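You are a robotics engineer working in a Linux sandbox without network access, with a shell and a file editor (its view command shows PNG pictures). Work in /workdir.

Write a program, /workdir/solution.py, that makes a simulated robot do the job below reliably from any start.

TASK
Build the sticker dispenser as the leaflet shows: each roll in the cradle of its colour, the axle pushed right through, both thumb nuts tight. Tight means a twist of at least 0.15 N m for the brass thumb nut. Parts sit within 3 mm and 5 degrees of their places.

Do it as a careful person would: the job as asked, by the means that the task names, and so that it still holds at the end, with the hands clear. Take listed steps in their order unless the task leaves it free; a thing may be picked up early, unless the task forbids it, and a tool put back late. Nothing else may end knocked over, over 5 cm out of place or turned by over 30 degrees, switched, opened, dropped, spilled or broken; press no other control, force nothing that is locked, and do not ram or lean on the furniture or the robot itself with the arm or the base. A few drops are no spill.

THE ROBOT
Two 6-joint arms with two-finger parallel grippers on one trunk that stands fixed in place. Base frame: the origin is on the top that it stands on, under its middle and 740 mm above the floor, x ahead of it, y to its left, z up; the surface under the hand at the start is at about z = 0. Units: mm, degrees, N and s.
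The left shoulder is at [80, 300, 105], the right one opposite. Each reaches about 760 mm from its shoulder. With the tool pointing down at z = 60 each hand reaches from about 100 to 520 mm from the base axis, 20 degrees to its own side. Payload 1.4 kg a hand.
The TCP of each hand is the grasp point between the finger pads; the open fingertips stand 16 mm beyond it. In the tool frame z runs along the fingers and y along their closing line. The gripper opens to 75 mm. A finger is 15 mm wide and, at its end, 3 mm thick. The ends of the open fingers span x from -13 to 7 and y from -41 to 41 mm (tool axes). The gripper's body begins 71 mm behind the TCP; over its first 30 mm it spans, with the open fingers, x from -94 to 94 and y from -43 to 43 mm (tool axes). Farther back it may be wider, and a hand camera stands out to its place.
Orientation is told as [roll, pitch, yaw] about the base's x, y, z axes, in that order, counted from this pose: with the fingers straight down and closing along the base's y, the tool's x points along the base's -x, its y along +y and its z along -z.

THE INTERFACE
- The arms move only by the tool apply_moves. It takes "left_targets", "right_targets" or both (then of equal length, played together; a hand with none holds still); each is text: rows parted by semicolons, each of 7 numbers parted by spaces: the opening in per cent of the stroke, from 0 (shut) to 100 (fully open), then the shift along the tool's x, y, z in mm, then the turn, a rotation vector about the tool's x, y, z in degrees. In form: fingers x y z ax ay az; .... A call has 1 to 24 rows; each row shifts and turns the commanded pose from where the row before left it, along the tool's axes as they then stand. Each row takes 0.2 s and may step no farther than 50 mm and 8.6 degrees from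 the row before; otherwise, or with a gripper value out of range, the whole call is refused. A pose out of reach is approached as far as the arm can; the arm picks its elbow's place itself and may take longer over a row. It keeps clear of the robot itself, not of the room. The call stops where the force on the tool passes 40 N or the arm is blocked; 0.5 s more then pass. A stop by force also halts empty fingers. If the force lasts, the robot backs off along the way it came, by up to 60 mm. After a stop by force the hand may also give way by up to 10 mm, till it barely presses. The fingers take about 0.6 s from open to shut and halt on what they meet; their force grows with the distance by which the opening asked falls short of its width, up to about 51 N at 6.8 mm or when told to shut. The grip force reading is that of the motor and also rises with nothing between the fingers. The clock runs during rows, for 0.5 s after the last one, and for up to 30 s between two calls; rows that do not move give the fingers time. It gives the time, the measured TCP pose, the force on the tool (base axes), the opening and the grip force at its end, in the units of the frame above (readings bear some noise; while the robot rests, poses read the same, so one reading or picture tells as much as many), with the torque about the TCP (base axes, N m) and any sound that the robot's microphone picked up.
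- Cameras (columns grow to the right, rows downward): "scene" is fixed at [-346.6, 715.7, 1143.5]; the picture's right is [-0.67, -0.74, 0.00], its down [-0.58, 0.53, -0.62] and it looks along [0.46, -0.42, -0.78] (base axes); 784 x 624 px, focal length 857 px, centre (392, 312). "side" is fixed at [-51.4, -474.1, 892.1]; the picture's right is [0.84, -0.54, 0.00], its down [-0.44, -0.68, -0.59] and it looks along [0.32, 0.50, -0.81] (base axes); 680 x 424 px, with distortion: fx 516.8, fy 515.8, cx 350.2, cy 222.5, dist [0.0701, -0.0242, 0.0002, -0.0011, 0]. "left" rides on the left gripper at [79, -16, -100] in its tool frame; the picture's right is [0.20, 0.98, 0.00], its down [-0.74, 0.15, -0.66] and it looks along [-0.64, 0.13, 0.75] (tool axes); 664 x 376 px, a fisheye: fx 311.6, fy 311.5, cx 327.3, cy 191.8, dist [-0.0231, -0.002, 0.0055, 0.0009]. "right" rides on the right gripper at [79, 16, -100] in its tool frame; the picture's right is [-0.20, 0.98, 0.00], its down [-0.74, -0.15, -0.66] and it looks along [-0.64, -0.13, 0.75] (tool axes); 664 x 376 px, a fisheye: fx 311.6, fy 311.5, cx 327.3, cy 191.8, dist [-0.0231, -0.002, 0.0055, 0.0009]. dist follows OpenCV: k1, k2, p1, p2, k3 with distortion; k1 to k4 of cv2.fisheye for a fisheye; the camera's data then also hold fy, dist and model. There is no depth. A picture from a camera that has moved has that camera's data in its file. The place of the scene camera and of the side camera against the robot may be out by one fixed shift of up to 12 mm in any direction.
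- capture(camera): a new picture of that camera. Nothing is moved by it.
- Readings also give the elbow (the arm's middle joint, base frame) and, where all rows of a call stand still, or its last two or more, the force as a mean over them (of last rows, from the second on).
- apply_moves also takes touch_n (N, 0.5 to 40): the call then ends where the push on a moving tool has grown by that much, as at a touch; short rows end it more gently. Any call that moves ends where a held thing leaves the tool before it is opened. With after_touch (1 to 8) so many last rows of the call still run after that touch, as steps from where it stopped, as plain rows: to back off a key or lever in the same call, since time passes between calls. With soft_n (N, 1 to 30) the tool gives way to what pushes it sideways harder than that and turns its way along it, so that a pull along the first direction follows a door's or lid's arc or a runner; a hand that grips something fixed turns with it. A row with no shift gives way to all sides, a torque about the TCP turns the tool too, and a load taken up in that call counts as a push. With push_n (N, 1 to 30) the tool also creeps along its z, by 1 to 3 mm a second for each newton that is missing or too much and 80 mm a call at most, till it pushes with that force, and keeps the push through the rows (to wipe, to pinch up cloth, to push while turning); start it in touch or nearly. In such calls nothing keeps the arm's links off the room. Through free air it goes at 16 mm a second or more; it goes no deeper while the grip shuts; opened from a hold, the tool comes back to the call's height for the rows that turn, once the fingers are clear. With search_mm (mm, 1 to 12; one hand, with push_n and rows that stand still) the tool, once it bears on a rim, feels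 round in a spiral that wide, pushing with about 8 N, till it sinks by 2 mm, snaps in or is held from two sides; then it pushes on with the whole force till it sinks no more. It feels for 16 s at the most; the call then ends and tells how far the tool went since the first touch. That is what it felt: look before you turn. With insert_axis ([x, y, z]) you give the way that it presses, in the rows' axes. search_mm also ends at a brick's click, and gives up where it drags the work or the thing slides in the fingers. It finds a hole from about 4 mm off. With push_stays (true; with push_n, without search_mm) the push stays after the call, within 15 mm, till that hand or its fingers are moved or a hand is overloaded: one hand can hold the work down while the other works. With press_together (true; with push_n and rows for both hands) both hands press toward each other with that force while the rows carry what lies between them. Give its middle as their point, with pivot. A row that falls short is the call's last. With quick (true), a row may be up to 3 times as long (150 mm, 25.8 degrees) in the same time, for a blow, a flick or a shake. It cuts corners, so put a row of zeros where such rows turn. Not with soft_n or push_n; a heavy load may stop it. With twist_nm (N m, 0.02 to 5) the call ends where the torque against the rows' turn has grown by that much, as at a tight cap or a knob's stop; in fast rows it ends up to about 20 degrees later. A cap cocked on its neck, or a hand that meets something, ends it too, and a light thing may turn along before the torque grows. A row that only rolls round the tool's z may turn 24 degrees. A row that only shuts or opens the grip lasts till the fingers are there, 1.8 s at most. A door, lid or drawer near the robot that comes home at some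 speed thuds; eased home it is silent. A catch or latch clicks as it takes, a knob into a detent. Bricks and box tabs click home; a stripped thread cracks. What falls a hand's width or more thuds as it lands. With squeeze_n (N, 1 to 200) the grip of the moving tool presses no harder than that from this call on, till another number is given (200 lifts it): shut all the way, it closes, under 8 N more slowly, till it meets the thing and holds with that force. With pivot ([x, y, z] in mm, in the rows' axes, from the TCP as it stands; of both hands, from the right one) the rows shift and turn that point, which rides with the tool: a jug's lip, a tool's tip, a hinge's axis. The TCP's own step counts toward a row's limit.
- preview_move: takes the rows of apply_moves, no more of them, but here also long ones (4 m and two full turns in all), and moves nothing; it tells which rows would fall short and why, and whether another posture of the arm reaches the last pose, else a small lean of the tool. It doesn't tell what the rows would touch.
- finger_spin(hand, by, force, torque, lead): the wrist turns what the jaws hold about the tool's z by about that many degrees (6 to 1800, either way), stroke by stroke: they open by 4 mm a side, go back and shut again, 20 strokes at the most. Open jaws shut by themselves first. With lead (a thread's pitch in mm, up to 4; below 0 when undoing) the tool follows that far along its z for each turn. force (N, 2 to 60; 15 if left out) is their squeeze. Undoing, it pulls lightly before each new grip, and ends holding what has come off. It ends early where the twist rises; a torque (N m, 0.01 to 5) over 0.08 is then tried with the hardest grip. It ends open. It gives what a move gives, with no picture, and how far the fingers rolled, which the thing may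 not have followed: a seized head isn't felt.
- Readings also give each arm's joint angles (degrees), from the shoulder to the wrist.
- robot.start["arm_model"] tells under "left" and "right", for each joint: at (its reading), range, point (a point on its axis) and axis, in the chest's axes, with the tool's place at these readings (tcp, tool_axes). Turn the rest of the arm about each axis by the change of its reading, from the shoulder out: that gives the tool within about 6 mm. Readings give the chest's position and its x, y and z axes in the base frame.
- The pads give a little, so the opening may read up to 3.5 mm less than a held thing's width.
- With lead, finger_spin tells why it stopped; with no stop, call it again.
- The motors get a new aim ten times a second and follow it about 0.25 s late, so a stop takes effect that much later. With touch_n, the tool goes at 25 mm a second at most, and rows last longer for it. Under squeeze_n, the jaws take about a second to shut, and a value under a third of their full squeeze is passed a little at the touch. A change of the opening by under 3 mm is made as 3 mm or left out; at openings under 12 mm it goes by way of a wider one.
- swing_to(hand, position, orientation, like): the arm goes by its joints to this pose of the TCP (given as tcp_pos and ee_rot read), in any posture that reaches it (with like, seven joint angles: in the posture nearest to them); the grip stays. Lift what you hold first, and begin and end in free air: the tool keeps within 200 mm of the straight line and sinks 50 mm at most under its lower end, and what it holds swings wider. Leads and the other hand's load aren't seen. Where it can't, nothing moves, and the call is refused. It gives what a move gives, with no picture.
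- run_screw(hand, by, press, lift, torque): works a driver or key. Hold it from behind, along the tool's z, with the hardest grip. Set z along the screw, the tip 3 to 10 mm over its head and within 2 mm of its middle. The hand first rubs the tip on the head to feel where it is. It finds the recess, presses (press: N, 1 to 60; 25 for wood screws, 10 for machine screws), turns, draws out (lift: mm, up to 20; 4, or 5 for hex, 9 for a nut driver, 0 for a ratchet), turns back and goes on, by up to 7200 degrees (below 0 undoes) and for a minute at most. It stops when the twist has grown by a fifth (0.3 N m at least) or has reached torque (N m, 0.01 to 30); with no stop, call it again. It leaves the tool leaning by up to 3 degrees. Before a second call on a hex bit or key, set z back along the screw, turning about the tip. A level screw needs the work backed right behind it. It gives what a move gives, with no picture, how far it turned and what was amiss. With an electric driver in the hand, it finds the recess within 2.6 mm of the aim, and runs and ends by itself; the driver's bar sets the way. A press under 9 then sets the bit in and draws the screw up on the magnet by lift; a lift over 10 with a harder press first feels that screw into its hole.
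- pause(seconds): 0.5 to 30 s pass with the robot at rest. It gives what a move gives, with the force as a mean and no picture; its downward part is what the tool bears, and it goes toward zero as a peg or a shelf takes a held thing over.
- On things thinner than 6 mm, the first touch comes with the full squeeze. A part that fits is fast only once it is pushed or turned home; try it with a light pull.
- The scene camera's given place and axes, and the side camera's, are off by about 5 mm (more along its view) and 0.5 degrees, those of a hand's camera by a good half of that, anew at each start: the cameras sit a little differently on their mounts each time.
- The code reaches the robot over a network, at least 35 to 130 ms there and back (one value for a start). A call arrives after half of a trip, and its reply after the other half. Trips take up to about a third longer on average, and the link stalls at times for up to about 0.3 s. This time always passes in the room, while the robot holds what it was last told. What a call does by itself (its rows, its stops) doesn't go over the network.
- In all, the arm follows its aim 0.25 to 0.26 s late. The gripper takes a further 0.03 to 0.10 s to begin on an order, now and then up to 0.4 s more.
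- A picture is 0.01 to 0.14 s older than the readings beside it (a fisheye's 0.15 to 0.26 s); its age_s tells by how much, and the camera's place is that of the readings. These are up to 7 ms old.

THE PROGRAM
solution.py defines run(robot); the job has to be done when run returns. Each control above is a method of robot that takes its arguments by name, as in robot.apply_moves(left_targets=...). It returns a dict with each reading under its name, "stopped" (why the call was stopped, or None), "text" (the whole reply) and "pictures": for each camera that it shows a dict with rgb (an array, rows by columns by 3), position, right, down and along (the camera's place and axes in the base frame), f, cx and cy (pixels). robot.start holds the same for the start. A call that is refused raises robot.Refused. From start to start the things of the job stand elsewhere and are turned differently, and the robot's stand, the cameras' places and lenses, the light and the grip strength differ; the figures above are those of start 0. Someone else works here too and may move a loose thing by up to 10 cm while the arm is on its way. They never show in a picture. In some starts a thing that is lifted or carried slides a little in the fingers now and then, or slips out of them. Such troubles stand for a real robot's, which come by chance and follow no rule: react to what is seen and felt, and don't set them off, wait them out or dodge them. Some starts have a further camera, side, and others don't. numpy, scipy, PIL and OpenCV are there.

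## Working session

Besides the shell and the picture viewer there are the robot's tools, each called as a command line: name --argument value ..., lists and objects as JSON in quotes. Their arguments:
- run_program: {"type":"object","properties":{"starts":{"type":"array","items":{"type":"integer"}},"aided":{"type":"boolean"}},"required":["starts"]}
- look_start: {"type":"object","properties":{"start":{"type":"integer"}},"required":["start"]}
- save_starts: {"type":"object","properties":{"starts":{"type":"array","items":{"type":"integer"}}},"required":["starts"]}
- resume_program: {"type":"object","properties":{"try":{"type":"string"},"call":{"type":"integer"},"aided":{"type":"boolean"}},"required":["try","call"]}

Start 0 reads:
time_s: 0.0
left_tcp_pos: [398.5, 295.2, 112.8]
left_ee_rot: [-0.5, 0.6, 0.0]
left_contact_force: [0.4, -0.8, 0.2]
left_wrist_torque: [0.02, -0.04, 0.02]
left_width: 75.1
left_grasp_force: 0.0
left_joint angles: [0.5, 25.3, 0.0, 76.4, 78.9, 89.5, 0.5]
left_elbow: [193.1, 299.3, 344.1]
right_tcp_pos: [395.2, -295.1, 121.0]
right_ee_rot: [0.5, 2.1, -0.1]
right_contact_force: [0.3, 0.9, -0.5]
right_wrist_torque: [0.02, 0.01, -0.01]
right_width: 75.1
right_grasp_force: 0.1
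right_joint angles: [0.5, 26.2, 0.0, 73.6, 82.3, 89.5, 0.6]
right_elbow: [196.1, -298.9, 342.1]
chest position: [-0.1, 0.1, 105.0]
chest axes: [[1.0, 0.0, 0.0], [0.0, 1.0, 0.0], [0.0, 0.0, 1.0]]
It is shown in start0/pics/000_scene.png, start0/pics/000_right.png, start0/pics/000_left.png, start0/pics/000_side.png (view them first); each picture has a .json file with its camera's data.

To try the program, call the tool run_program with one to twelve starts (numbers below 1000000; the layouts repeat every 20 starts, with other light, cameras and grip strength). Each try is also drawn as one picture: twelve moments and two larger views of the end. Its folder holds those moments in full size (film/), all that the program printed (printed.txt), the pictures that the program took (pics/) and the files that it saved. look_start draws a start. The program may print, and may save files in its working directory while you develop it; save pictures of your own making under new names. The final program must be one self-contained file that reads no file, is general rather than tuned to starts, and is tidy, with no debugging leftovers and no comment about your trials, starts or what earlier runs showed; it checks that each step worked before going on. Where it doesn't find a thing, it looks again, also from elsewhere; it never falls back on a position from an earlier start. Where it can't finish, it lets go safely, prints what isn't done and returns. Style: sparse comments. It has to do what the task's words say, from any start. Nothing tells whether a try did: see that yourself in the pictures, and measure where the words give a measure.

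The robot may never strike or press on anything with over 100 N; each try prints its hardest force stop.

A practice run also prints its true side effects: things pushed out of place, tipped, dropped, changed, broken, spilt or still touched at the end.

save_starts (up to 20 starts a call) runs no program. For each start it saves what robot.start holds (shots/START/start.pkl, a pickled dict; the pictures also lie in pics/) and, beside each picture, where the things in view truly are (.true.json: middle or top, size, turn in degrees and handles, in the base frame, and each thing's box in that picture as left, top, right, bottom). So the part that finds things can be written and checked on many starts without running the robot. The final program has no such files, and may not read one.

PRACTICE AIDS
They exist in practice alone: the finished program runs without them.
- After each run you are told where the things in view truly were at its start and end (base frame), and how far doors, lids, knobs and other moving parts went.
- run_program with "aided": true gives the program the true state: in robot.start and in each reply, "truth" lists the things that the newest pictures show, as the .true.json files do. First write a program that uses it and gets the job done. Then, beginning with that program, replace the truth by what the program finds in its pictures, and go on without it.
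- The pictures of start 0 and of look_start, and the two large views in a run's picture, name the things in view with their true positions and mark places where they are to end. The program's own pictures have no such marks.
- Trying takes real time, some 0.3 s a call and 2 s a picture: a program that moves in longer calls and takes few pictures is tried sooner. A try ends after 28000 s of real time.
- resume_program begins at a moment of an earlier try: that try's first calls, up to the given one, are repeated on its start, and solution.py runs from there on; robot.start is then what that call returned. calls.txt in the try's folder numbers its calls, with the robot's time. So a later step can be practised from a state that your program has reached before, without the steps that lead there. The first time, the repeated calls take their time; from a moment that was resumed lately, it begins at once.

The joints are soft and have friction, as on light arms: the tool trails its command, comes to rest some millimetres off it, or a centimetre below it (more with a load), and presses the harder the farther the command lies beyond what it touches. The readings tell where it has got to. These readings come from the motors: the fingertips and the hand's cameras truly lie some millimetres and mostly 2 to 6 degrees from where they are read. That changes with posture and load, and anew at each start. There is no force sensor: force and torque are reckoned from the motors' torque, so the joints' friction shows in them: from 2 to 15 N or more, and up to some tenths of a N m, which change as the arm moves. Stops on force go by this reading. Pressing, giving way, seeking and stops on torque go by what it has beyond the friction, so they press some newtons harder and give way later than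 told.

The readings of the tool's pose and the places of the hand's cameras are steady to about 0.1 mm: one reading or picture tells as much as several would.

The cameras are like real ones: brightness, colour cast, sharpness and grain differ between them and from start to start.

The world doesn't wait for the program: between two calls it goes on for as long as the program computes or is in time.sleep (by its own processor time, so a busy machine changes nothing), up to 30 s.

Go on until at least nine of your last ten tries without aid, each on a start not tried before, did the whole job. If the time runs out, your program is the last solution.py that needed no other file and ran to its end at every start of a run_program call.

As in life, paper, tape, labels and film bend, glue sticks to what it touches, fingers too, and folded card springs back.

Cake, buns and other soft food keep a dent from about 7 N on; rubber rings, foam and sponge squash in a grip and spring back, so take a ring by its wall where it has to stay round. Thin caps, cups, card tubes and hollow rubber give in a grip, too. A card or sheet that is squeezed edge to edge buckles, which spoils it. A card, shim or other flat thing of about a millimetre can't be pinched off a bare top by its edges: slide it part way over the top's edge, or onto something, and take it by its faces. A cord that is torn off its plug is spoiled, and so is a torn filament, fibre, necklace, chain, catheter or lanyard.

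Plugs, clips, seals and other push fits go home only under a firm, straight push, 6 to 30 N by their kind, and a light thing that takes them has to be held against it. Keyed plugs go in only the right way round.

```bash
cd /workdir; ls -laR . | head -50; cat start0/pics/*.json; python3 -c "import cv2, scipy, numpy, sys; print(cv2.__version__, scipy.__version__, numpy.__version__, sys.version)"; nproc; free -g
```

```text
.:
total 16
drwxr-xr-x  4 agent agent 4096 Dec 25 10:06 .
drwxr-xr-x 22 root  root  4096 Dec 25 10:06 ..
drwxr-xr-x  2 agent agent 4096 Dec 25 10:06 pics
drwxr-xr-x  3 agent agent 4096 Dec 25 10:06 start0

./pics:
total 8
drwxr-xr-x 2 agent agent 4096 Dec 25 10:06 .
drwxr-xr-x 4 agent agent 4096 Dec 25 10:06 ..

./start0:
total 12
drwxr-xr-x 3 agent agent 4096 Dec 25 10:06 .
drwxr-xr-x 4 agent agent 4096 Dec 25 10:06 ..
drwxr-xr-x 2 agent agent 4096 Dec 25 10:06 pics

./start0/pics:
total 1932
drwxr-xr-x 2 agent agent   4096 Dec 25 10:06 .
drwxr-xr-x 3 agent agent   4096 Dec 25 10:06 ..
-rw-r--r-- 1 agent agent    272 Jan  1  1970 000_left.json
-rw-r--r-- 1 agent agent 334835 Jan  1  1970 000_left.png
-rw-r--r-- 1 agent agent    272 Jan  1  1970 000_right.json
-rw-r--r-- 1 agent agent 348306 Jan  1  1970 000_right.png
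-rw-r--r-- 1 agent agent    197 Jan  1  1970 000_scene.json
-rw-r--r-- 1 agent agent 784588 Jan  1  1970 000_scene.png
-rw-r--r-- 1 agent agent    273 Jan  1  1970 000_side.json
-rw-r--r-- 1 agent agent 479012 Jan  1  1970 000_side.png
{"position": [321.8, 278.7, 213.6], "right": [-0.2047, 0.9788, -0.0045], "down": [0.7452, 0.1589, 0.6478], "along": [0.6347, 0.1293, -0.7619], "f": 311.6, "cx": 327.3, "cy": 191.8, "fy": 311.5, "dist": [-0.0231, -0.002, 0.0055, 0.0009], "model": "fisheye", "age_s": 0.216}{"position": [320.5, -279.0, 224.2], "right": [0.2025, 0.9793, 0.0025], "down": [0.7614, -0.159, 0.6284], "along": [0.6159, -0.1253, -0.7778], "f": 311.6, "cx": 327.3, "cy": 191.8, "fy": 311.5, "dist": [-0.0231, -0.002, 0.0055, 0.0009], "model": "fisheye", "age_s": 0.212}{"position": [-346.6, 715.7, 1143.5], "right": [-0.6718, -0.7407, 0.0], "down": [-0.5789, 0.525, -0.6239], "along": [0.4622, -0.4192, -0.7815], "f": 857.2, "cx": 392.0, "cy": 312.0, "age_s": 0.086}{"position": [-51.4, -474.1, 892.1], "right": [0.841, -0.541, 0.0], "down": [-0.4356, -0.6771, -0.5932], "along": [0.3209, 0.4988, -0.8051], "f": 516.8, "cx": 350.2, "cy": 222.5, "fy": 515.8, "dist": [0.0701, -0.0242, 0.0002, -0.0011, 0], "model": "radial", "age_s": 0.096}4.12.0 1.16.1 2.3.5 3.13.15 (main, Aug  5 2026, 12:25:43) [GCC 15.3.0]
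2
               total        used        free      shared  buff/cache   available
Mem:               3           0           3           0           0           3
Swap:              0           0           0
```

View /workdir/start0/pics/000_scene.png

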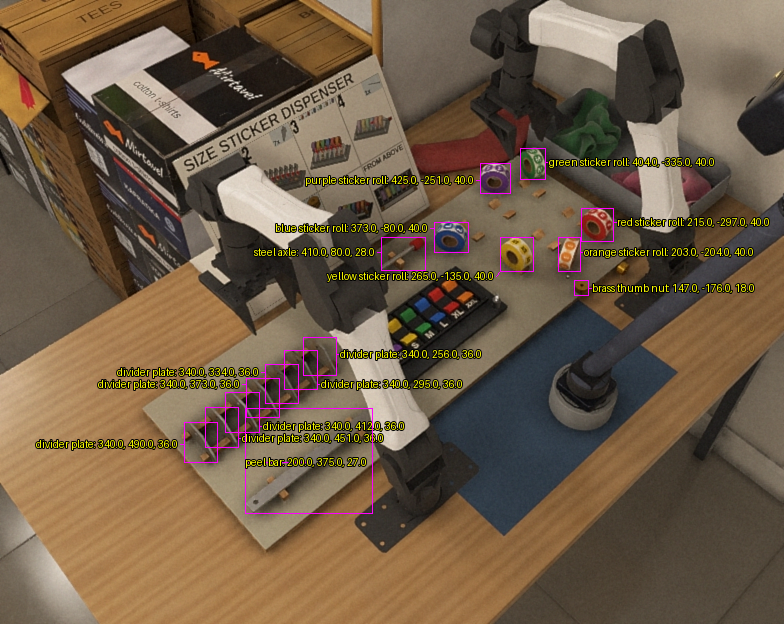

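View /workdir/start0/pics/000_right.png

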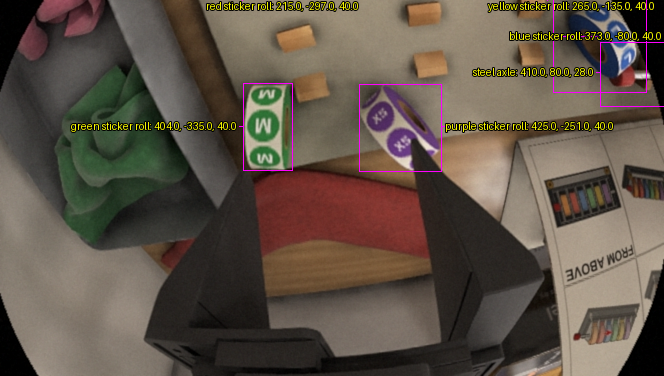

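View /workdir/start0/pics/000_left.png

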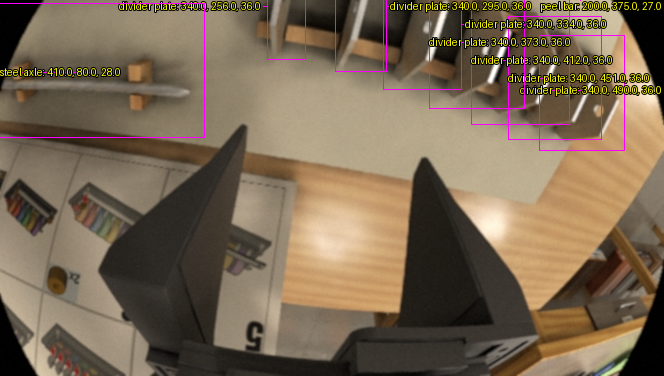

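View /workdir/start0/pics/000_side.png

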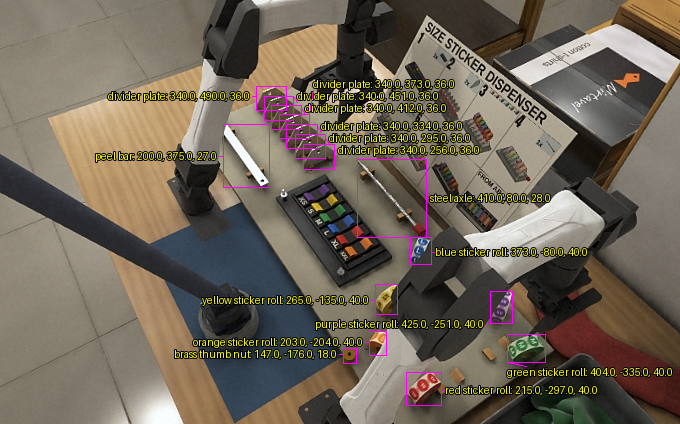

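save_starts --starts '[0,1,2,3,4,5,6,7,8,9,10,11,12,13,14,15,16,17,18,19]'

```text
shots/0: start.pkl, pics/000_scene.true.json, pics/000_right.true.json, pics/000_left.true.json, pics/000_side.true.json
shots/1: start.pkl, pics/000_scene.true.json, pics/000_right.true.json, pics/000_left.true.json, pics/000_side.true.json
shots/2: start.pkl, pics/000_scene.true.json, pics/000_right.true.json, pics/000_left.true.json, pics/000_side.true.json
shots/3: start.pkl, pics/000_scene.true.json, pics/000_right.true.json, pics/000_left.true.json, pics/000_side.true.json
shots/4: start.pkl, pics/000_scene.true.json, pics/000_right.true.json, pics/000_left.true.json, pics/000_side.true.json
shots/5: start.pkl, pics/000_scene.true.json, pics/000_right.true.json, pics/000_left.true.json, pics/000_side.true.json
shots/6: start.pkl, pics/000_scene.true.json, pics/000_right.true.json, pics/000_left.true.json, pics/000_side.true.json
shots/7: start.pkl, pics/000_scene.true.json, pics/000_right.true.json, pics/000_left.true.json, pics/000_side.true.json
shots/8: start.pkl, pics/000_scene.true.json, pics/000_right.true.json, pics/000_left.true.json, pics/000_side.true.json
shots/9: start.pkl, pics/000_scene.true.json, pics/000_right.true.json, pics/000_left.true.json, pics/000_side.true.json
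shots/10: start.pkl, pics/000_scene.true.json, pics/000_right.true.json, pics/000_left.true.json, pics/000_side.true.json
shots/11: start.pkl, pics/000_scene.true.json, pics/000_right.true.json, pics/000_left.true.json, pics/000_side.true.json
shots/12: start.pkl, pics/000_scene.true.json, pics/000_right.true.json, pics/000_left.true.json, pics/000_side.true.json
shots/13: start.pkl, pics/000_scene.true.json, pics/000_right.true.json, pics/000_left.true.json, pics/000_side.true.json
shots/14: start.pkl, pics/000_scene.true.json, pics/000_right.true.json, pics/000_left.true.json, pics/000_side.true.json
shots/15: start.pkl, pics/000_scene.true.json, pics/000_right.true.json, pics/000_left.true.json, pics/000_side.true.json
shots/16: start.pkl, pics/000_scene.true.json, pics/000_right.true.json, pics/000_left.true.json, pics/000_side.true.json
shots/17: start.pkl, pics/000_scene.true.json, pics/000_right.true.json, pics/000_left.true.json, pics/000_side.true.json
shots/18: start.pkl, pics/000_scene.true.json, pics/000_right.true.json, pics/000_left.true.json, pics/000_side.true.json
shots/19: start.pkl, pics/000_scene.true.json, pics/000_right.true.json, pics/000_left.true.json, pics/000_side.true.json
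```

```bash
cd /workdir; ls -R shots/0 shots/1 | head -60; cat shots/0/pics/000_scene.true.json; echo; python3 -c "
import pickle
s=pickle.load(open('shots/0/start.pkl','rb'))
for k,v in s.items():
    if k=='pictures':
        for c,p in v.items(): print(c,{a:(b if a!='rgb' else b.shape) for a,b in p.items()})
    else: print(k,repr(v))
"
```

```text
shots/0:
pics
start.pkl

shots/0/pics:
000_left.json
000_left.png
000_left.true.json
000_right.json
000_right.png
000_right.true.json
000_scene.json
000_scene.png
000_scene.true.json
000_side.json
000_side.png
000_side.true.json

shots/1:
pics
start.pkl

shots/1/pics:
000_left.json
000_left.png
000_left.true.json
000_right.json
000_right.png
000_right.true.json
000_scene.json
000_scene.png
000_scene.true.json
000_side.json
000_side.png
000_side.true.json
{"time_s": 0.0, "things": [{"name": "divider plate", "centre": [340.0, 490.0, 36.0], "size": [80.0, 3.0, 48.0], "yaw": 0.0, "tilt": 0, "foot_top_z": [12.0, 60.0], "box": [184, 422, 217, 462]}, {"name": "divider plate", "centre": [340.0, 451.0, 36.0], "size": [80.0, 3.0, 48.0], "yaw": 0.0, "tilt": 0, "foot_top_z": [12.0, 60.0], "box": [205, 407, 238, 447]}, {"name": "divider plate", "centre": [340.0, 412.0, 36.0], "size": [80.0, 3.0, 48.0], "yaw": 0.0, "tilt": 0, "foot_top_z": [12.0, 60.0], "box": [225, 392, 259, 432]}, {"name": "divider plate", "centre": [340.0, 373.0, 36.0], "size": [80.0, 3.0, 48.0], "yaw": 0.0, "tilt": 0, "foot_top_z": [12.0, 60.0], "box": [246, 378, 279, 417]}, {"name": "divider plate", "centre": [340.0, 334.0, 36.0], "size": [80.0, 3.0, 48.0], "yaw": 0.0, "tilt": 0, "foot_top_z": [12.0, 60.0], "box": [265, 364, 298, 403]}, {"name": "divider plate", "centre": [340.0, 295.0, 36.0], "size": [80.0, 3.0, 48.0], "yaw": 0.0, "tilt": 0, "foot_top_z": [12.0,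 60.0], "box": [284, 350, 317, 389]}, {"name": "divider plate", "centre": [340.0, 256.0, 36.0], "size": [80.0, 3.0, 48.0], "yaw": 0.0, "tilt": 0, "foot_top_z": [12.0, 60.0], "box": [303, 337, 336, 375]}, {"name": "purple sticker roll", "centre": [425.0, -251.0, 40.0], "size": [22.0, 55.0, 55.0], "yaw": 125.0, "tilt": 0, "foot_top_z": [12.0, 67.0], "box": [480, 163, 510, 193]}, {"name": "yellow sticker roll", "centre": [265.0, -135.0, 40.0], "size": [22.0, 55.0, 55.0], "yaw": -90.0, "tilt": 0, "foot_top_z": [12.0, 67.0], "box": [500, 237, 533, 271]}, {"name": "green sticker roll", "centre": [404.0, -335.0, 40.0], "size": [22.0, 55.0, 55.0], "yaw": -107.0, "tilt": 0, "foot_top_z": [12.0, 67.0], "box": [520, 148, 545, 179]}, {"name": "blue sticker roll", "centre": [373.0, -80.0, 40.0], "size": [22.0, 55.0, 55.0], "yaw": -58.0, "tilt": 0, "foot_top_z": [12.0, 67.0], "box": [434, 222, 468, 252]}, {"name": "red sticker roll", "centre": [215.0, -297.0, 40.0], "size": [22.0, 55.0, 55.0], "yaw": 93.0, "tilt": 0, "foot_top_z": [12.0, 67.0], "box": [581, 208, 613, 241]}, {"name": "orange sticker roll", "centre": [203.0, -204.0, 40.0], "size": [22.0, 55.0, 55.0], "yaw": 23.0, "tilt": 0, "foot_top_z": [12.0, 67.0], "box": [558, 237, 580, 271]}, {"name": "steel axle", "centre": [410.0, 80.0, 28.0], "size": [246.0, 20.0, 20.0], "yaw": -90.0, "tilt": 0, "foot_top_z": [18.0, 38.0], "box": [381, 237, 425, 270]}, {"name": "peel bar", "centre": [200.0, 375.0, 27.0], "size": [252.0, 20.0, 5.0], "yaw": -90.0, "tilt": 0, "foot_top_z": [24.0, 29.0], "box": [245, 408, 372, 513]}, {"name": "brass thumb nut", "centre": [147.0, -176.0, 18.0], "size": [22.0, 22.0, 12.0], "yaw": -84.0, "tilt": 0, "foot_top_z": [12.0, 24.0], "box": [574, 280, 588, 295]}]}
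stopped None
text 'time_s: 0.0\nleft_tcp_pos: [398.5, 295.2, 112.8]\nleft_ee_rot: [-0.5, 0.6, 0.0]\nleft_contact_force: [0.4, -0.8, 0.2]\nleft_wrist_torque: [0.02, -0.04, 0.02]\nleft_width: 75.1\nleft_grasp_force: 0.0\nleft_joint angles: [0.5, 25.3, 0.0, 76.4, 78.9, 89.5, 0.5]\nleft_elbow: [193.1, 299.3, 344.1]\nright_tcp_pos: [395.2, -295.1, 121.0]\nright_ee_rot: [0.5, 2.1, -0.1]\nright_contact_force: [0.3, 0.9, -0.5]\nright_wrist_torque: [0.02, 0.01, -0.01]\nright_width: 75.1\nright_grasp_force: 0.1\nright_joint angles: [0.5, 26.2, 0.0, 73.6, 82.3, 89.5, 0.6]\nright_elbow: [196.1, -298.9, 342.1]\nchest position: [-0.1, 0.1, 105.0]\nchest axes: [[1.0, 0.0, 0.0], [0.0, 1.0, 0.0], [0.0, 0.0, 1.0]]'
time_s 0.0
left_tcp_pos [398.5, 295.2, 112.8]
left_ee_rot [-0.5, 0.6, 0.0]
left_contact_force [0.4, -0.8, 0.2]
left_wrist_torque [0.02, -0.04, 0.02]
left_width 75.1
left_grasp_force 0.0
left_joint angles [0.5, 25.3, 0.0, 76.4, 78.9, 89.5, 0.5]
left_elbow [193.1, 299.3, 344.1]
right_tcp_pos [395.2, -295.1, 121.0]
right_ee_rot [0.5, 2.1, -0.1]
right_contact_force [0.3, 0.9, -0.5]
right_wrist_torque [0.02, 0.01, -0.01]
right_width 75.1
right_grasp_force 0.1
right_joint angles [0.5, 26.2, 0.0, 73.6, 82.3, 89.5, 0.6]
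right_elbow [196.1, -298.9, 342.1]
chest position [-0.1, 0.1, 105.0]
chest axes [[1.0, 0.0, 0.0], [0.0, 1.0, 0.0], [0.0, 0.0, 1.0]]
scene {'position': array([-346.6,  715.7, 1143.5]), 'right': array([-0.6718, -0.7407,  0.    ]), 'down': array([-0.5789,  0.525 , -0.6239]), 'along': array([ 0.4622, -0.4192, -0.7815]), 'f': 857.2, 'cx': 392.0, 'cy': 312.0, 'age_s': 0.086, 'rgb': (624, 784, 3)}
right {'position': array([ 320.5, -279. ,  224.2]), 'right': array([0.2025, 0.9793, 0.0025]), 'down': array([ 0.7614, -0.159 ,  0.6284]), 'along': array([ 0.6159, -0.1253, -0.7778]), 'f': 311.6, 'cx': 327.3, 'cy': 191.8, 'fy': 311.5, 'dist': array([-0.0231, -0.002 ,  0.0055,  0.0009]), 'model': 'fisheye', 'age_s': 0.212, 'rgb': (376, 664, 3)}
left {'position': array([321.8, 278.7, 213.6]), 'right': array([-0.2047,  0.9788, -0.0045]), 'down': array([0.7452, 0.1589, 0.6478]), 'along': array([ 0.6347,  0.1293, -0.7619]), 'f': 311.6, 'cx': 327.3, 'cy': 191.8, 'fy': 311.5, 'dist': array([-0.0231, -0.002 ,  0.0055,  0.0009]), 'model': 'fisheye', 'age_s': 0.216, 'rgb': (376, 664, 3)}
side {'position': array([ -51.4, -474.1,  892.1]), 'right': array([ 0.841, -0.541,  0.   ]), 'down': array([-0.4356, -0.6771, -0.5932]), 'along': array([ 0.3209,  0.4988, -0.8051]), 'f': 516.8, 'cx': 350.2, 'cy': 222.5, 'fy': 515.8, 'dist': array([ 0.0701, -0.0242,  0.0002, -0.0011,  0.    ]), 'model': 'radial', 'age_s': 0.096, 'rgb': (424, 680, 3)}
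arm_model {'left': {'at': [0.52, 25.35, 0.0, 76.36, 78.91, 89.53, 0.51], 'range': [[-148.0, 173.0], [-88.0, 118.0], [0.0, 0.0], [2.0, 175.0], [-88.0, 88.0], [2.0, 178.0], [-118.0, 118.0]], 'point': [[60.0, 300.0, -40.9], [80.0, 299.8, 0.0], [80.0, 299.8, 0.0], [193.0, 298.8, 238.6], [445.1, 296.5, 247.6], [483.8, 296.2, 173.2], [443.9, 296.2, 138.4]], 'axis': [[0.0, 0.0, -1.0], [0.009, 1.0, 0.0], [0.0, 0.0, 0.0], [0.009, 1.0, 0.0], [0.009, 1.0, 0.0], [0.9999, -0.009, -0.0109], [0.0109, 0.008, 0.9999]], 'slides': [False, False, False, False, False, False, False], 'tcp': [398.5, 295.2, 7.8], 'tool_axes': [[-0.9999, 0.0001, 0.0109], [0.0, 1.0, -0.008], [-0.0109, -0.008, -0.9999]]}, 'right': {'at': [0.5, 26.17, 0.0, 73.58, 82.31, 89.49, 0.58], 'range': [[-148.0, 173.0], [-88.0, 118.0], [0.0, 0.0], [2.0, 175.0], [-88.0, 88.0], [2.0, 178.0], [-118.0, 118.0]], 'point': [[60.0, -300.0, -40.9], [80.0, -299.8, 0.0], [80.0, -299.8, 0.0], [196.4, -298.8, 237.0], [448.1, -296.6, 254.6], [484.9, -296.3, 179.2], [444.1, -296.3, 145.4]], 'axis': [[0.0, 0.0, 1.0], [-0.0087, 1.0, 0.0], [0.0, 0.0, 0.0], [-0.0087, 1.0, 0.0], [-0.0087, 1.0, 0.0], [-0.9993, -0.0087, 0.036], [-0.036, 0.0086, -0.9993]], 'slides': [False, False, False, False, False, False, False], 'tcp': [395.4, -295.1, 16.0], 'tool_axes': [[-0.9994, 0.0013, 0.036], [0.0017, 1.0, 0.0086], [-0.036, 0.0086, -0.9993]]}}
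```

```bash
cd /workdir; mkdir -p v; cat > /workdir/v/mont.py <<'E'
import sys, cv2, numpy as np
def mont(files, cols, out, scale=1.0, labels=None):
    ims=[cv2.imread(f) if isinstance(f,str) else f for f in files]
    ims=[i for i in ims if i is not None]
    ims=[cv2.resize(i,None,fx=scale,fy=scale,interpolation=cv2.INTER_AREA if scale<1 else cv2.INTER_CUBIC) for i in ims]
    h=max(i.shape[0] for i in ims); w=max(i.shape[1] for i in ims)
    rows=(len(ims)+cols-1)//cols
    M=np.zeros((h*rows,w*cols,3),np.uint8)
    for k,i in enumerate(ims):
        M[k//cols*h:k//cols*h+i.shape[0],k%cols*w:k%cols*w+i.shape[1]]=i
        if labels: cv2.putText(M,str(labels[k]),(k%cols*w+4,k//cols*h+16),0,0.55,(0,255,255),2)
    cv2.imwrite(out,M)
if __name__=='__main__':
    import os
    mont(sys.argv[4:],int(sys.argv[2]),sys.argv[1],float(sys.argv[3]),[os.path.basename(f)[:-4] for f in sys.argv[4:]])
E
python3 v/mont.py v/m.png 2 1 shots/{0,1,2,3}/pics/000_scene.png; python3 v/mont.py v/m2.png 2 1 shots/{4,5,6,7}/pics/000_scene.png;  python3 v/mont.py v/m3.png 1 2.3 shots/0/pics/000_side.png
```

```text
(no output)
```

View /workdir/v/m.png

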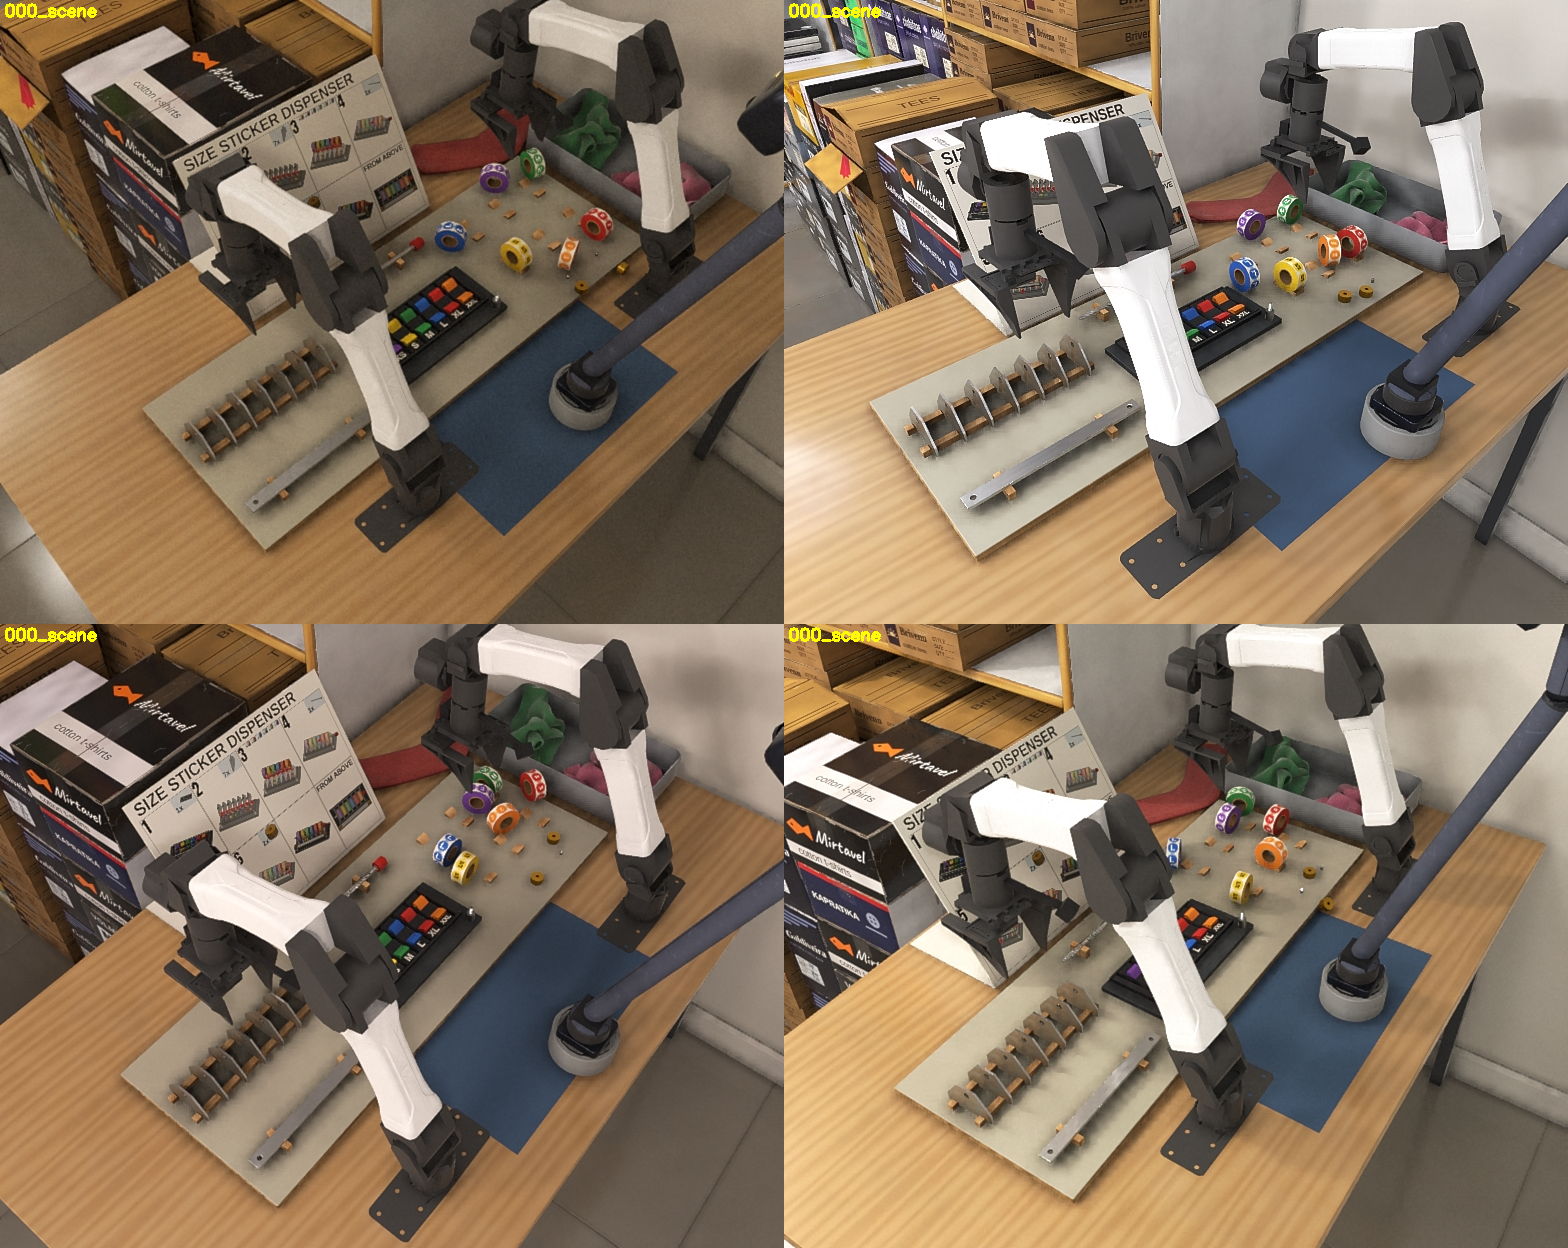

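View /workdir/v/m3.png

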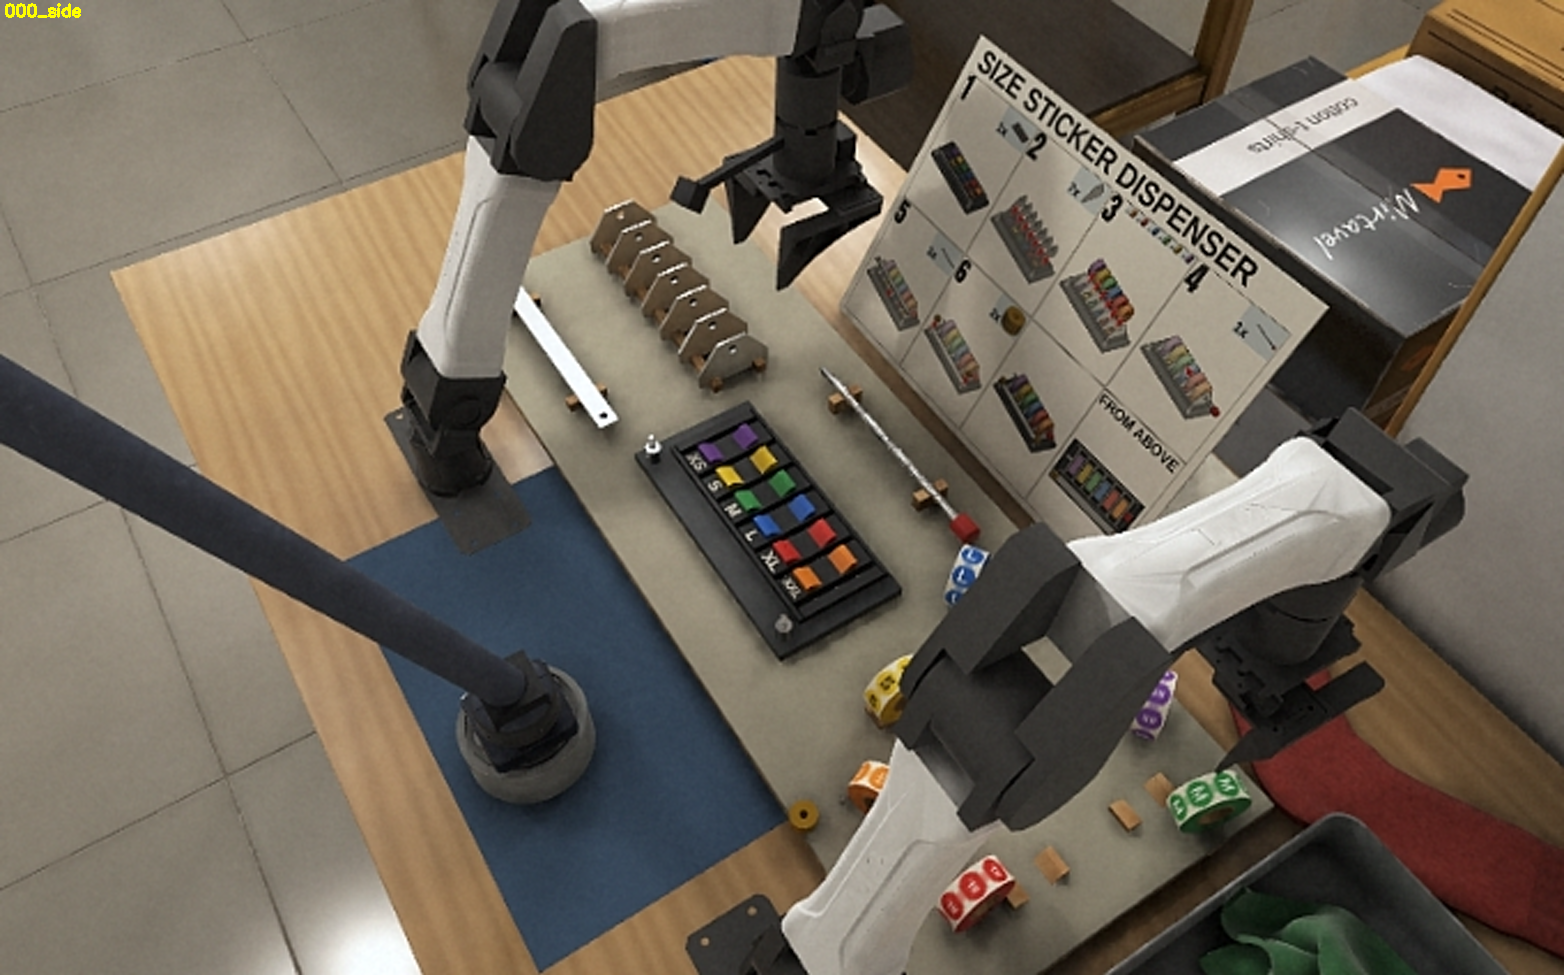

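```bash
cd /workdir; python3 -c "
import json,glob,pickle
for s in range(20):
    T={}
    for f in glob.glob(f'shots/{s}/pics/*.true.json'):
        for t in json.load(open(f))['things']:
            T[(t['name'],tuple(t['centre']))]=t
    st=pickle.load(open(f'shots/{s}/start.pkl','rb'))
    print('==',s,list(st['pictures']), st['chest position'])
    d=[k[1] for k in T if 'divider' in k[0]]
    print('  div',len(d),min(d,key=lambda c:c[1]),max(d,key=lambda c:c[1]),{t['yaw'] for k,t in T.items() if 'divider' in k[0]})
    print('  '+'; '.join(k[0].replace(' sticker roll','').replace('brass thumb ','')+' %d,%d,%d/%d%s'%(*t['centre'],t['yaw'],' T%d'%t['tilt'] if t['tilt'] else '') for k,t in sorted(T.items()) if 'divider' not in k[0]))
"
```

```text
== 0 ['scene', 'right', 'left', 'side'] [-0.1, 0.1, 105.0]
  div 7 (340.0, 256.0, 36.0) (340.0, 490.0, 36.0) {0.0}
  blue 373,-80,40/-58; nut 147,-176,18/-84; green 404,-335,40/-107; orange 203,-204,40/23; peel bar 200,375,27/-90; purple 425,-251,40/125; red 215,-297,40/93; steel axle 410,80,28/-90; yellow 265,-135,40/-90
== 1 ['scene', 'right', 'left', 'side'] [-0.1, -0.0, 104.8]
  div 7 (390.0, 256.0, 36.0) (390.0, 490.0, 36.0) {0.0}
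  blue 366,-76,40/85; nut 230,-180,18/-90; green 474,-317,40/-177; orange 322,-250,40/-122; peel bar 250,375,27/-90; purple 482,-213,40/-4; red 315,-305,40/-90; steel axle 460,80,28/-90; yellow 315,-135,40/-90
== 2 ['scene', 'right', 'left', 'side'] [-0.1, 0.0, 105.0]
  div 7 (390.0, 206.0, 36.0) (390.0, 440.0, 36.0) {0.0}
  blue 380,-171,40/178; nut 230,-230,18/-90; green 425,-355,40/-90; orange 347,-295,40/-25; peel bar 250,325,27/-90; purple 412,-309,40/112; red 352,-401,40/64; steel axle 460,30,28/-90; yellow 332,-156,40/-176 T1
== 3 ['scene', 'right', 'left', 'side'] [0.0, -0.1, 105.0]
  div 7 (340.0, 256.0, 36.0) (340.0, 490.0, 36.0) {0.0}
  blue 413,-122,40/-153; nut 129,-175,11/-118 T43; green 398,-336,40/113; orange 265,-220,40/-90; peel bar 200,375,27/-90; purple 388,-273,40/-4; red 308,-319,40/-7; steel axle 410,80,28/-90; yellow 260,-101,40/8 T28
== 4 ['scene', 'right', 'left', 'side'] [-0.0, -0.1, 104.8]
  div 7 (390.0, 306.0, 36.0) (390.0, 540.0, 36.0) {0.0}
  blue 412,-48,40/115; nut 176,-127,6/29; green 435,-288,40/98; orange 315,-170,40/-90; peel bar 250,425,27/-90; purple 474,-168,40/-89; red 356,-264,40/-167; steel axle 460,130,28/-90; yellow 315,-85,40/-90
== 5 ['scene', 'right', 'left', 'side'] [0.0, -0.0, 105.1]
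  div 7 (390.0, 306.0, 36.0) (390.0, 540.0, 36.0) {0.0}
  blue 437,-56,40/-24; nut 230,-130,18/-90; green 391,-293,40/123; orange 325,-225,40/-1 T57; peel bar 250,425,27/-90; purple 431,-205,40/71; red 270,-284,40/-17; steel axle 460,130,28/-90; yellow 315,-85,40/-90
== 6 ['scene', 'right', 'left', 'side'] [0.0, 0.0, 105.1]
  div 7 (390.0, 156.0, 36.0) (390.0, 390.0, 36.0) {0.0}
  blue 481,-231,40/104; nut 246,-281,18/36; green 437,-435,40/-146; orange 296,-365,40/80; peel bar 250,275,27/-90; purple 461,-348,40/33; red 311,-435,40/-138; steel axle 460,-20,28/-90; yellow 315,-235,40/-90
== 7 ['scene', 'right', 'left', 'side'] [0.1, 0.1, 105.0]
  div 7 (390.0, 206.0, 36.0) (390.0, 440.0, 36.0) {0.0}
  blue 475,-155,40/79; nut 230,-230,18/-90; green 403,-382,40/101; orange 271,-300,40/-29; peel bar 250,325,27/-90; purple 461,-246,40/71; red 312,-380,40/47; steel axle 460,30,28/-90; yellow 313,-163,40/-2 T2
== 8 ['scene', 'right', 'left', 'side'] [-0.1, 0.0, 105.1]
  div 7 (390.0, 356.0, 36.0) (390.0, 590.0, 36.0) {0.0}
  blue 481,2,40/-101; nut 230,-80,18/-90; green 447,-167,40/57; orange 315,-120,40/-90; peel bar 250,475,27/-90; purple 464,-102,40/63; red 315,-205,40/-90; steel axle 460,180,28/-90; yellow 353,-20,40/-173
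== 9 ['scene', 'right', 'left', 'side'] [0.2, 0.0, 105.1]
  div 7 (390.0, 206.0, 36.0) (390.0, 440.0, 36.0) {0.0}
  blue 480,-182,40/23; nut 230,-230,18/-90; green 398,-386,40/-101; orange 315,-270,40/-90; peel bar 250,325,27/-90; purple 552,-290,28/73 T173; red 352,-328,40/-79; steel axle 460,30,28/-90; yellow 314,-145,40/119
== 10 ['scene', 'right', 'left', 'side'] [0.1, -0.1, 104.9]
  div 7 (390.0, 206.0, 36.0) (390.0, 440.0, 36.0) {0.0}
  blue 442,-160,40/93; nut 230,-230,18/-90; green 479,-334,40/60; orange 315,-270,40/-90; peel bar 250,325,27/-90; purple 398,-313,40/-72; red 332,-389,40/14; steel axle 460,30,28/-90; yellow 301,-148,40/-79
== 11 ['scene', 'right', 'left', 'side'] [-0.2, 0.1, 105.0]
  div 7 (390.0, 206.0, 36.0) (390.0, 440.0, 36.0) {0.0}
  blue 407,-142,40/-9; nut 230,-230,18/-90; green 483,-330,40/-39; orange 361,-298,40/163; peel bar 250,325,27/-90; purple 425,-270,40/-90; red 343,-380,40/-52; steel axle 460,30,28/-90; yellow 315,-185,40/-90
== 12 ['scene', 'right', 'left', 'side'] [-0.0, 0.1, 105.1]
  div 7 (390.0, 356.0, 36.0) (390.0, 590.0, 36.0) {0.0}
  blue 453,28,40/88; nut 230,-80,18/-90; green 425,-205,40/-90; orange 272,-124,40/167; peel bar 250,475,27/-90; purple 425,-120,40/-90; red 350,-235,40/30; steel axle 460,180,28/-90; yellow 315,-35,40/-90
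== 13 ['scene', 'right', 'left', 'side'] [-0.2, -0.2, 104.9]
  div 7 (340.0, 306.0, 36.0) (340.0, 540.0, 36.0) {0.0}
  blue 381,-39,40/-93; nut 180,-130,18/-90; green 342,-294,40/-149; orange 262,-149,40/-109; peel bar 200,425,27/-90; purple 382,-210,40/81; red 246,-295,40/-41; steel axle 410,130,28/-90; yellow 265,-85,40/-90
== 14 ['scene', 'right', 'left', 'side'] [-0.0, 0.1, 105.0]
  div 7 (390.0, 206.0, 36.0) (390.0, 440.0, 36.0) {0.0}
  blue 429,-161,40/97; nut 230,-230,18/-90; green 434,-411,40/6 T67; orange 315,-270,40/-90; peel bar 250,325,27/-90; purple 425,-270,40/-90; red 326,-394,40/37; steel axle 460,30,28/-90; yellow 326,-145,40/-142
== 15 ['scene', 'right', 'left', 'side'] [0.1, -0.1, 104.9]
  div 7 (340.0, 206.0, 36.0) (340.0, 440.0, 36.0) {0.0}
  blue 369,-133,40/-75; nut 125,-227,6/174; green 338,-376,40/6; orange 283,-305,40/-136; peel bar 200,325,27/-90; purple 396,-245,40/-90; red 262,-375,40/137 T2; steel axle 410,30,28/-90; yellow 265,-185,40/-90
== 16 ['scene', 'right', 'left', 'side'] [-0.1, -0.1, 104.8]
  div 7 (390.0, 106.0, 36.0) (390.0, 340.0, 36.0) {0.0}
  blue 412,-259,40/-81; nut 230,-330,18/-90; green 425,-455,40/-90; orange 344,-412,40/-6; peel bar 250,225,27/-90; purple 446,-399,40/-126; red 360,-488,40/159; steel axle 460,-70,28/-90; yellow 313,-267,40/-77 T2
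== 17 ['scene', 'right', 'left', 'side'] [0.1, 0.0, 104.9]
  div 7 (390.0, 206.0, 36.0) (390.0, 440.0, 36.0) {0.0}
  blue 483,-174,40/-179; nut 230,-230,18/-90; green 472,-331,40/-160; orange 329,-297,40/45; peel bar 250,325,27/-90; purple 425,-270,40/-90; red 250,-381,40/49; steel axle 460,30,28/-90; yellow 344,-147,40/-100
== 18 ['scene', 'right', 'left', 'side'] [-0.0, -0.2, 105.0]
  div 7 (390.0, 156.0, 36.0) (390.0, 390.0, 36.0) {0.0}
  blue 426,-208,40/-52; nut 230,-280,18/-90; green 437,-379,40/-57; orange 322,-349,40/-177; peel bar 250,275,27/-90; purple 473,-319,40/-149; red 257,-385,40/-106; steel axle 460,-20,28/-90; yellow 361,-240,40/-14
== 19 ['scene', 'right', 'left', 'side'] [-0.1, 0.1, 104.9]
  div 7 (390.0, 256.0, 36.0) (390.0, 490.0, 36.0) {0.0}
  blue 465,-111,40/-162; nut 230,-180,18/-90; green 481,-313,40/-45; orange 315,-220,40/-90; peel bar 250,375,27/-90; purple 392,-254,40/119; red 301,-347,40/63; steel axle 460,80,28/-90; yellow 315,-99,40/166
```

look_start --start 1

```text
time_s: 0.0
left_tcp_pos: [397.1, 295.4, 112.4]
left_ee_rot: [-0.4, 0.9, 0.2]
left_contact_force: [0.5, -0.8, -0.9]
left_wrist_torque: [0.03, -0.01, 0.0]
left_width: 75.0
left_grasp_force: 0.0
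left_joint angles: [0.5, 25.3, 0.0, 76.6, 79.0, 89.6, 0.7]
left_elbow: [193.0, 299.0, 344.1]
right_tcp_pos: [397.4, -295.3, 119.2]
right_ee_rot: [0.4, 1.8, 0.0]
right_contact_force: [-0.3, -0.6, 0.1]
right_wrist_torque: [0.03, -0.03, -0.03]
right_width: 75.0
right_grasp_force: 0.1
right_joint angles: [0.5, 26.3, 0.0, 73.8, 81.7, 89.6, 0.6]
right_elbow: [197.2, -299.1, 342.3]
chest position: [-0.1, -0.0, 104.8]
chest axes: [[1.0, 0.0, 0.0], [0.0, 1.0, 0.0], [0.0, 0.0, 1.0]]
pictures: runs/002_start1/pics/000_scene.png, runs/002_start1/pics/000_right.png, runs/002_start1/pics/000_left.png, runs/002_start1/pics/000_side.png
```

```bash
cd /workdir; python3 -c "
import json
for c in ['scene','side','right','left']:
    print(c,[(t['name'],t['centre']) for t in json.load(open(f'shots/1/pics/000_{c}.true.json'))['things'] if 'divid' not in t['name']])
"; python3 v/mont.py v/m.png 2 1.15 shots/{1,2,3,5,9,14}/pics/000_side.png
```

```text
scene [('purple sticker roll', [482.0, -213.0, 40.0]), ('yellow sticker roll', [315.0, -135.0, 40.0]), ('green sticker roll', [474.0, -317.0, 40.0]), ('blue sticker roll', [366.0, -76.0, 40.0]), ('red sticker roll', [315.0, -305.0, 40.0]), ('orange sticker roll', [322.0, -250.0, 40.0]), ('steel axle', [460.0, 80.0, 28.0]), ('peel bar', [250.0, 375.0, 27.0]), ('brass thumb nut', [230.0, -180.0, 18.0])]
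side [('purple sticker roll', [482.0, -213.0, 40.0]), ('yellow sticker roll', [315.0, -135.0, 40.0]), ('green sticker roll', [474.0, -317.0, 40.0]), ('blue sticker roll', [366.0, -76.0, 40.0]), ('red sticker roll', [315.0, -305.0, 40.0]), ('orange sticker roll', [322.0, -250.0, 40.0]), ('steel axle', [460.0, 80.0, 28.0]), ('peel bar', [250.0, 375.0, 27.0]), ('brass thumb nut', [230.0, -180.0, 18.0])]
right [('purple sticker roll', [482.0, -213.0, 40.0]), ('yellow sticker roll', [315.0, -135.0, 40.0]), ('green sticker roll', [474.0, -317.0, 40.0]), ('blue sticker roll', [366.0, -76.0, 40.0]), ('red sticker roll', [315.0, -305.0, 40.0]), ('orange sticker roll', [322.0, -250.0, 40.0]), ('steel axle', [460.0, 80.0, 28.0]), ('peel bar', [250.0, 375.0, 27.0]), ('brass thumb nut', [230.0, -180.0, 18.0])]
left [('purple sticker roll', [482.0, -213.0, 40.0]), ('yellow sticker roll', [315.0, -135.0, 40.0]), ('green sticker roll', [474.0, -317.0, 40.0]), ('blue sticker roll', [366.0, -76.0, 40.0]), ('red sticker roll', [315.0, -305.0, 40.0]), ('orange sticker roll', [322.0, -250.0, 40.0]), ('steel axle', [460.0, 80.0, 28.0]), ('peel bar', [250.0, 375.0, 27.0]), ('brass thumb nut', [230.0, -180.0, 18.0])]
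```

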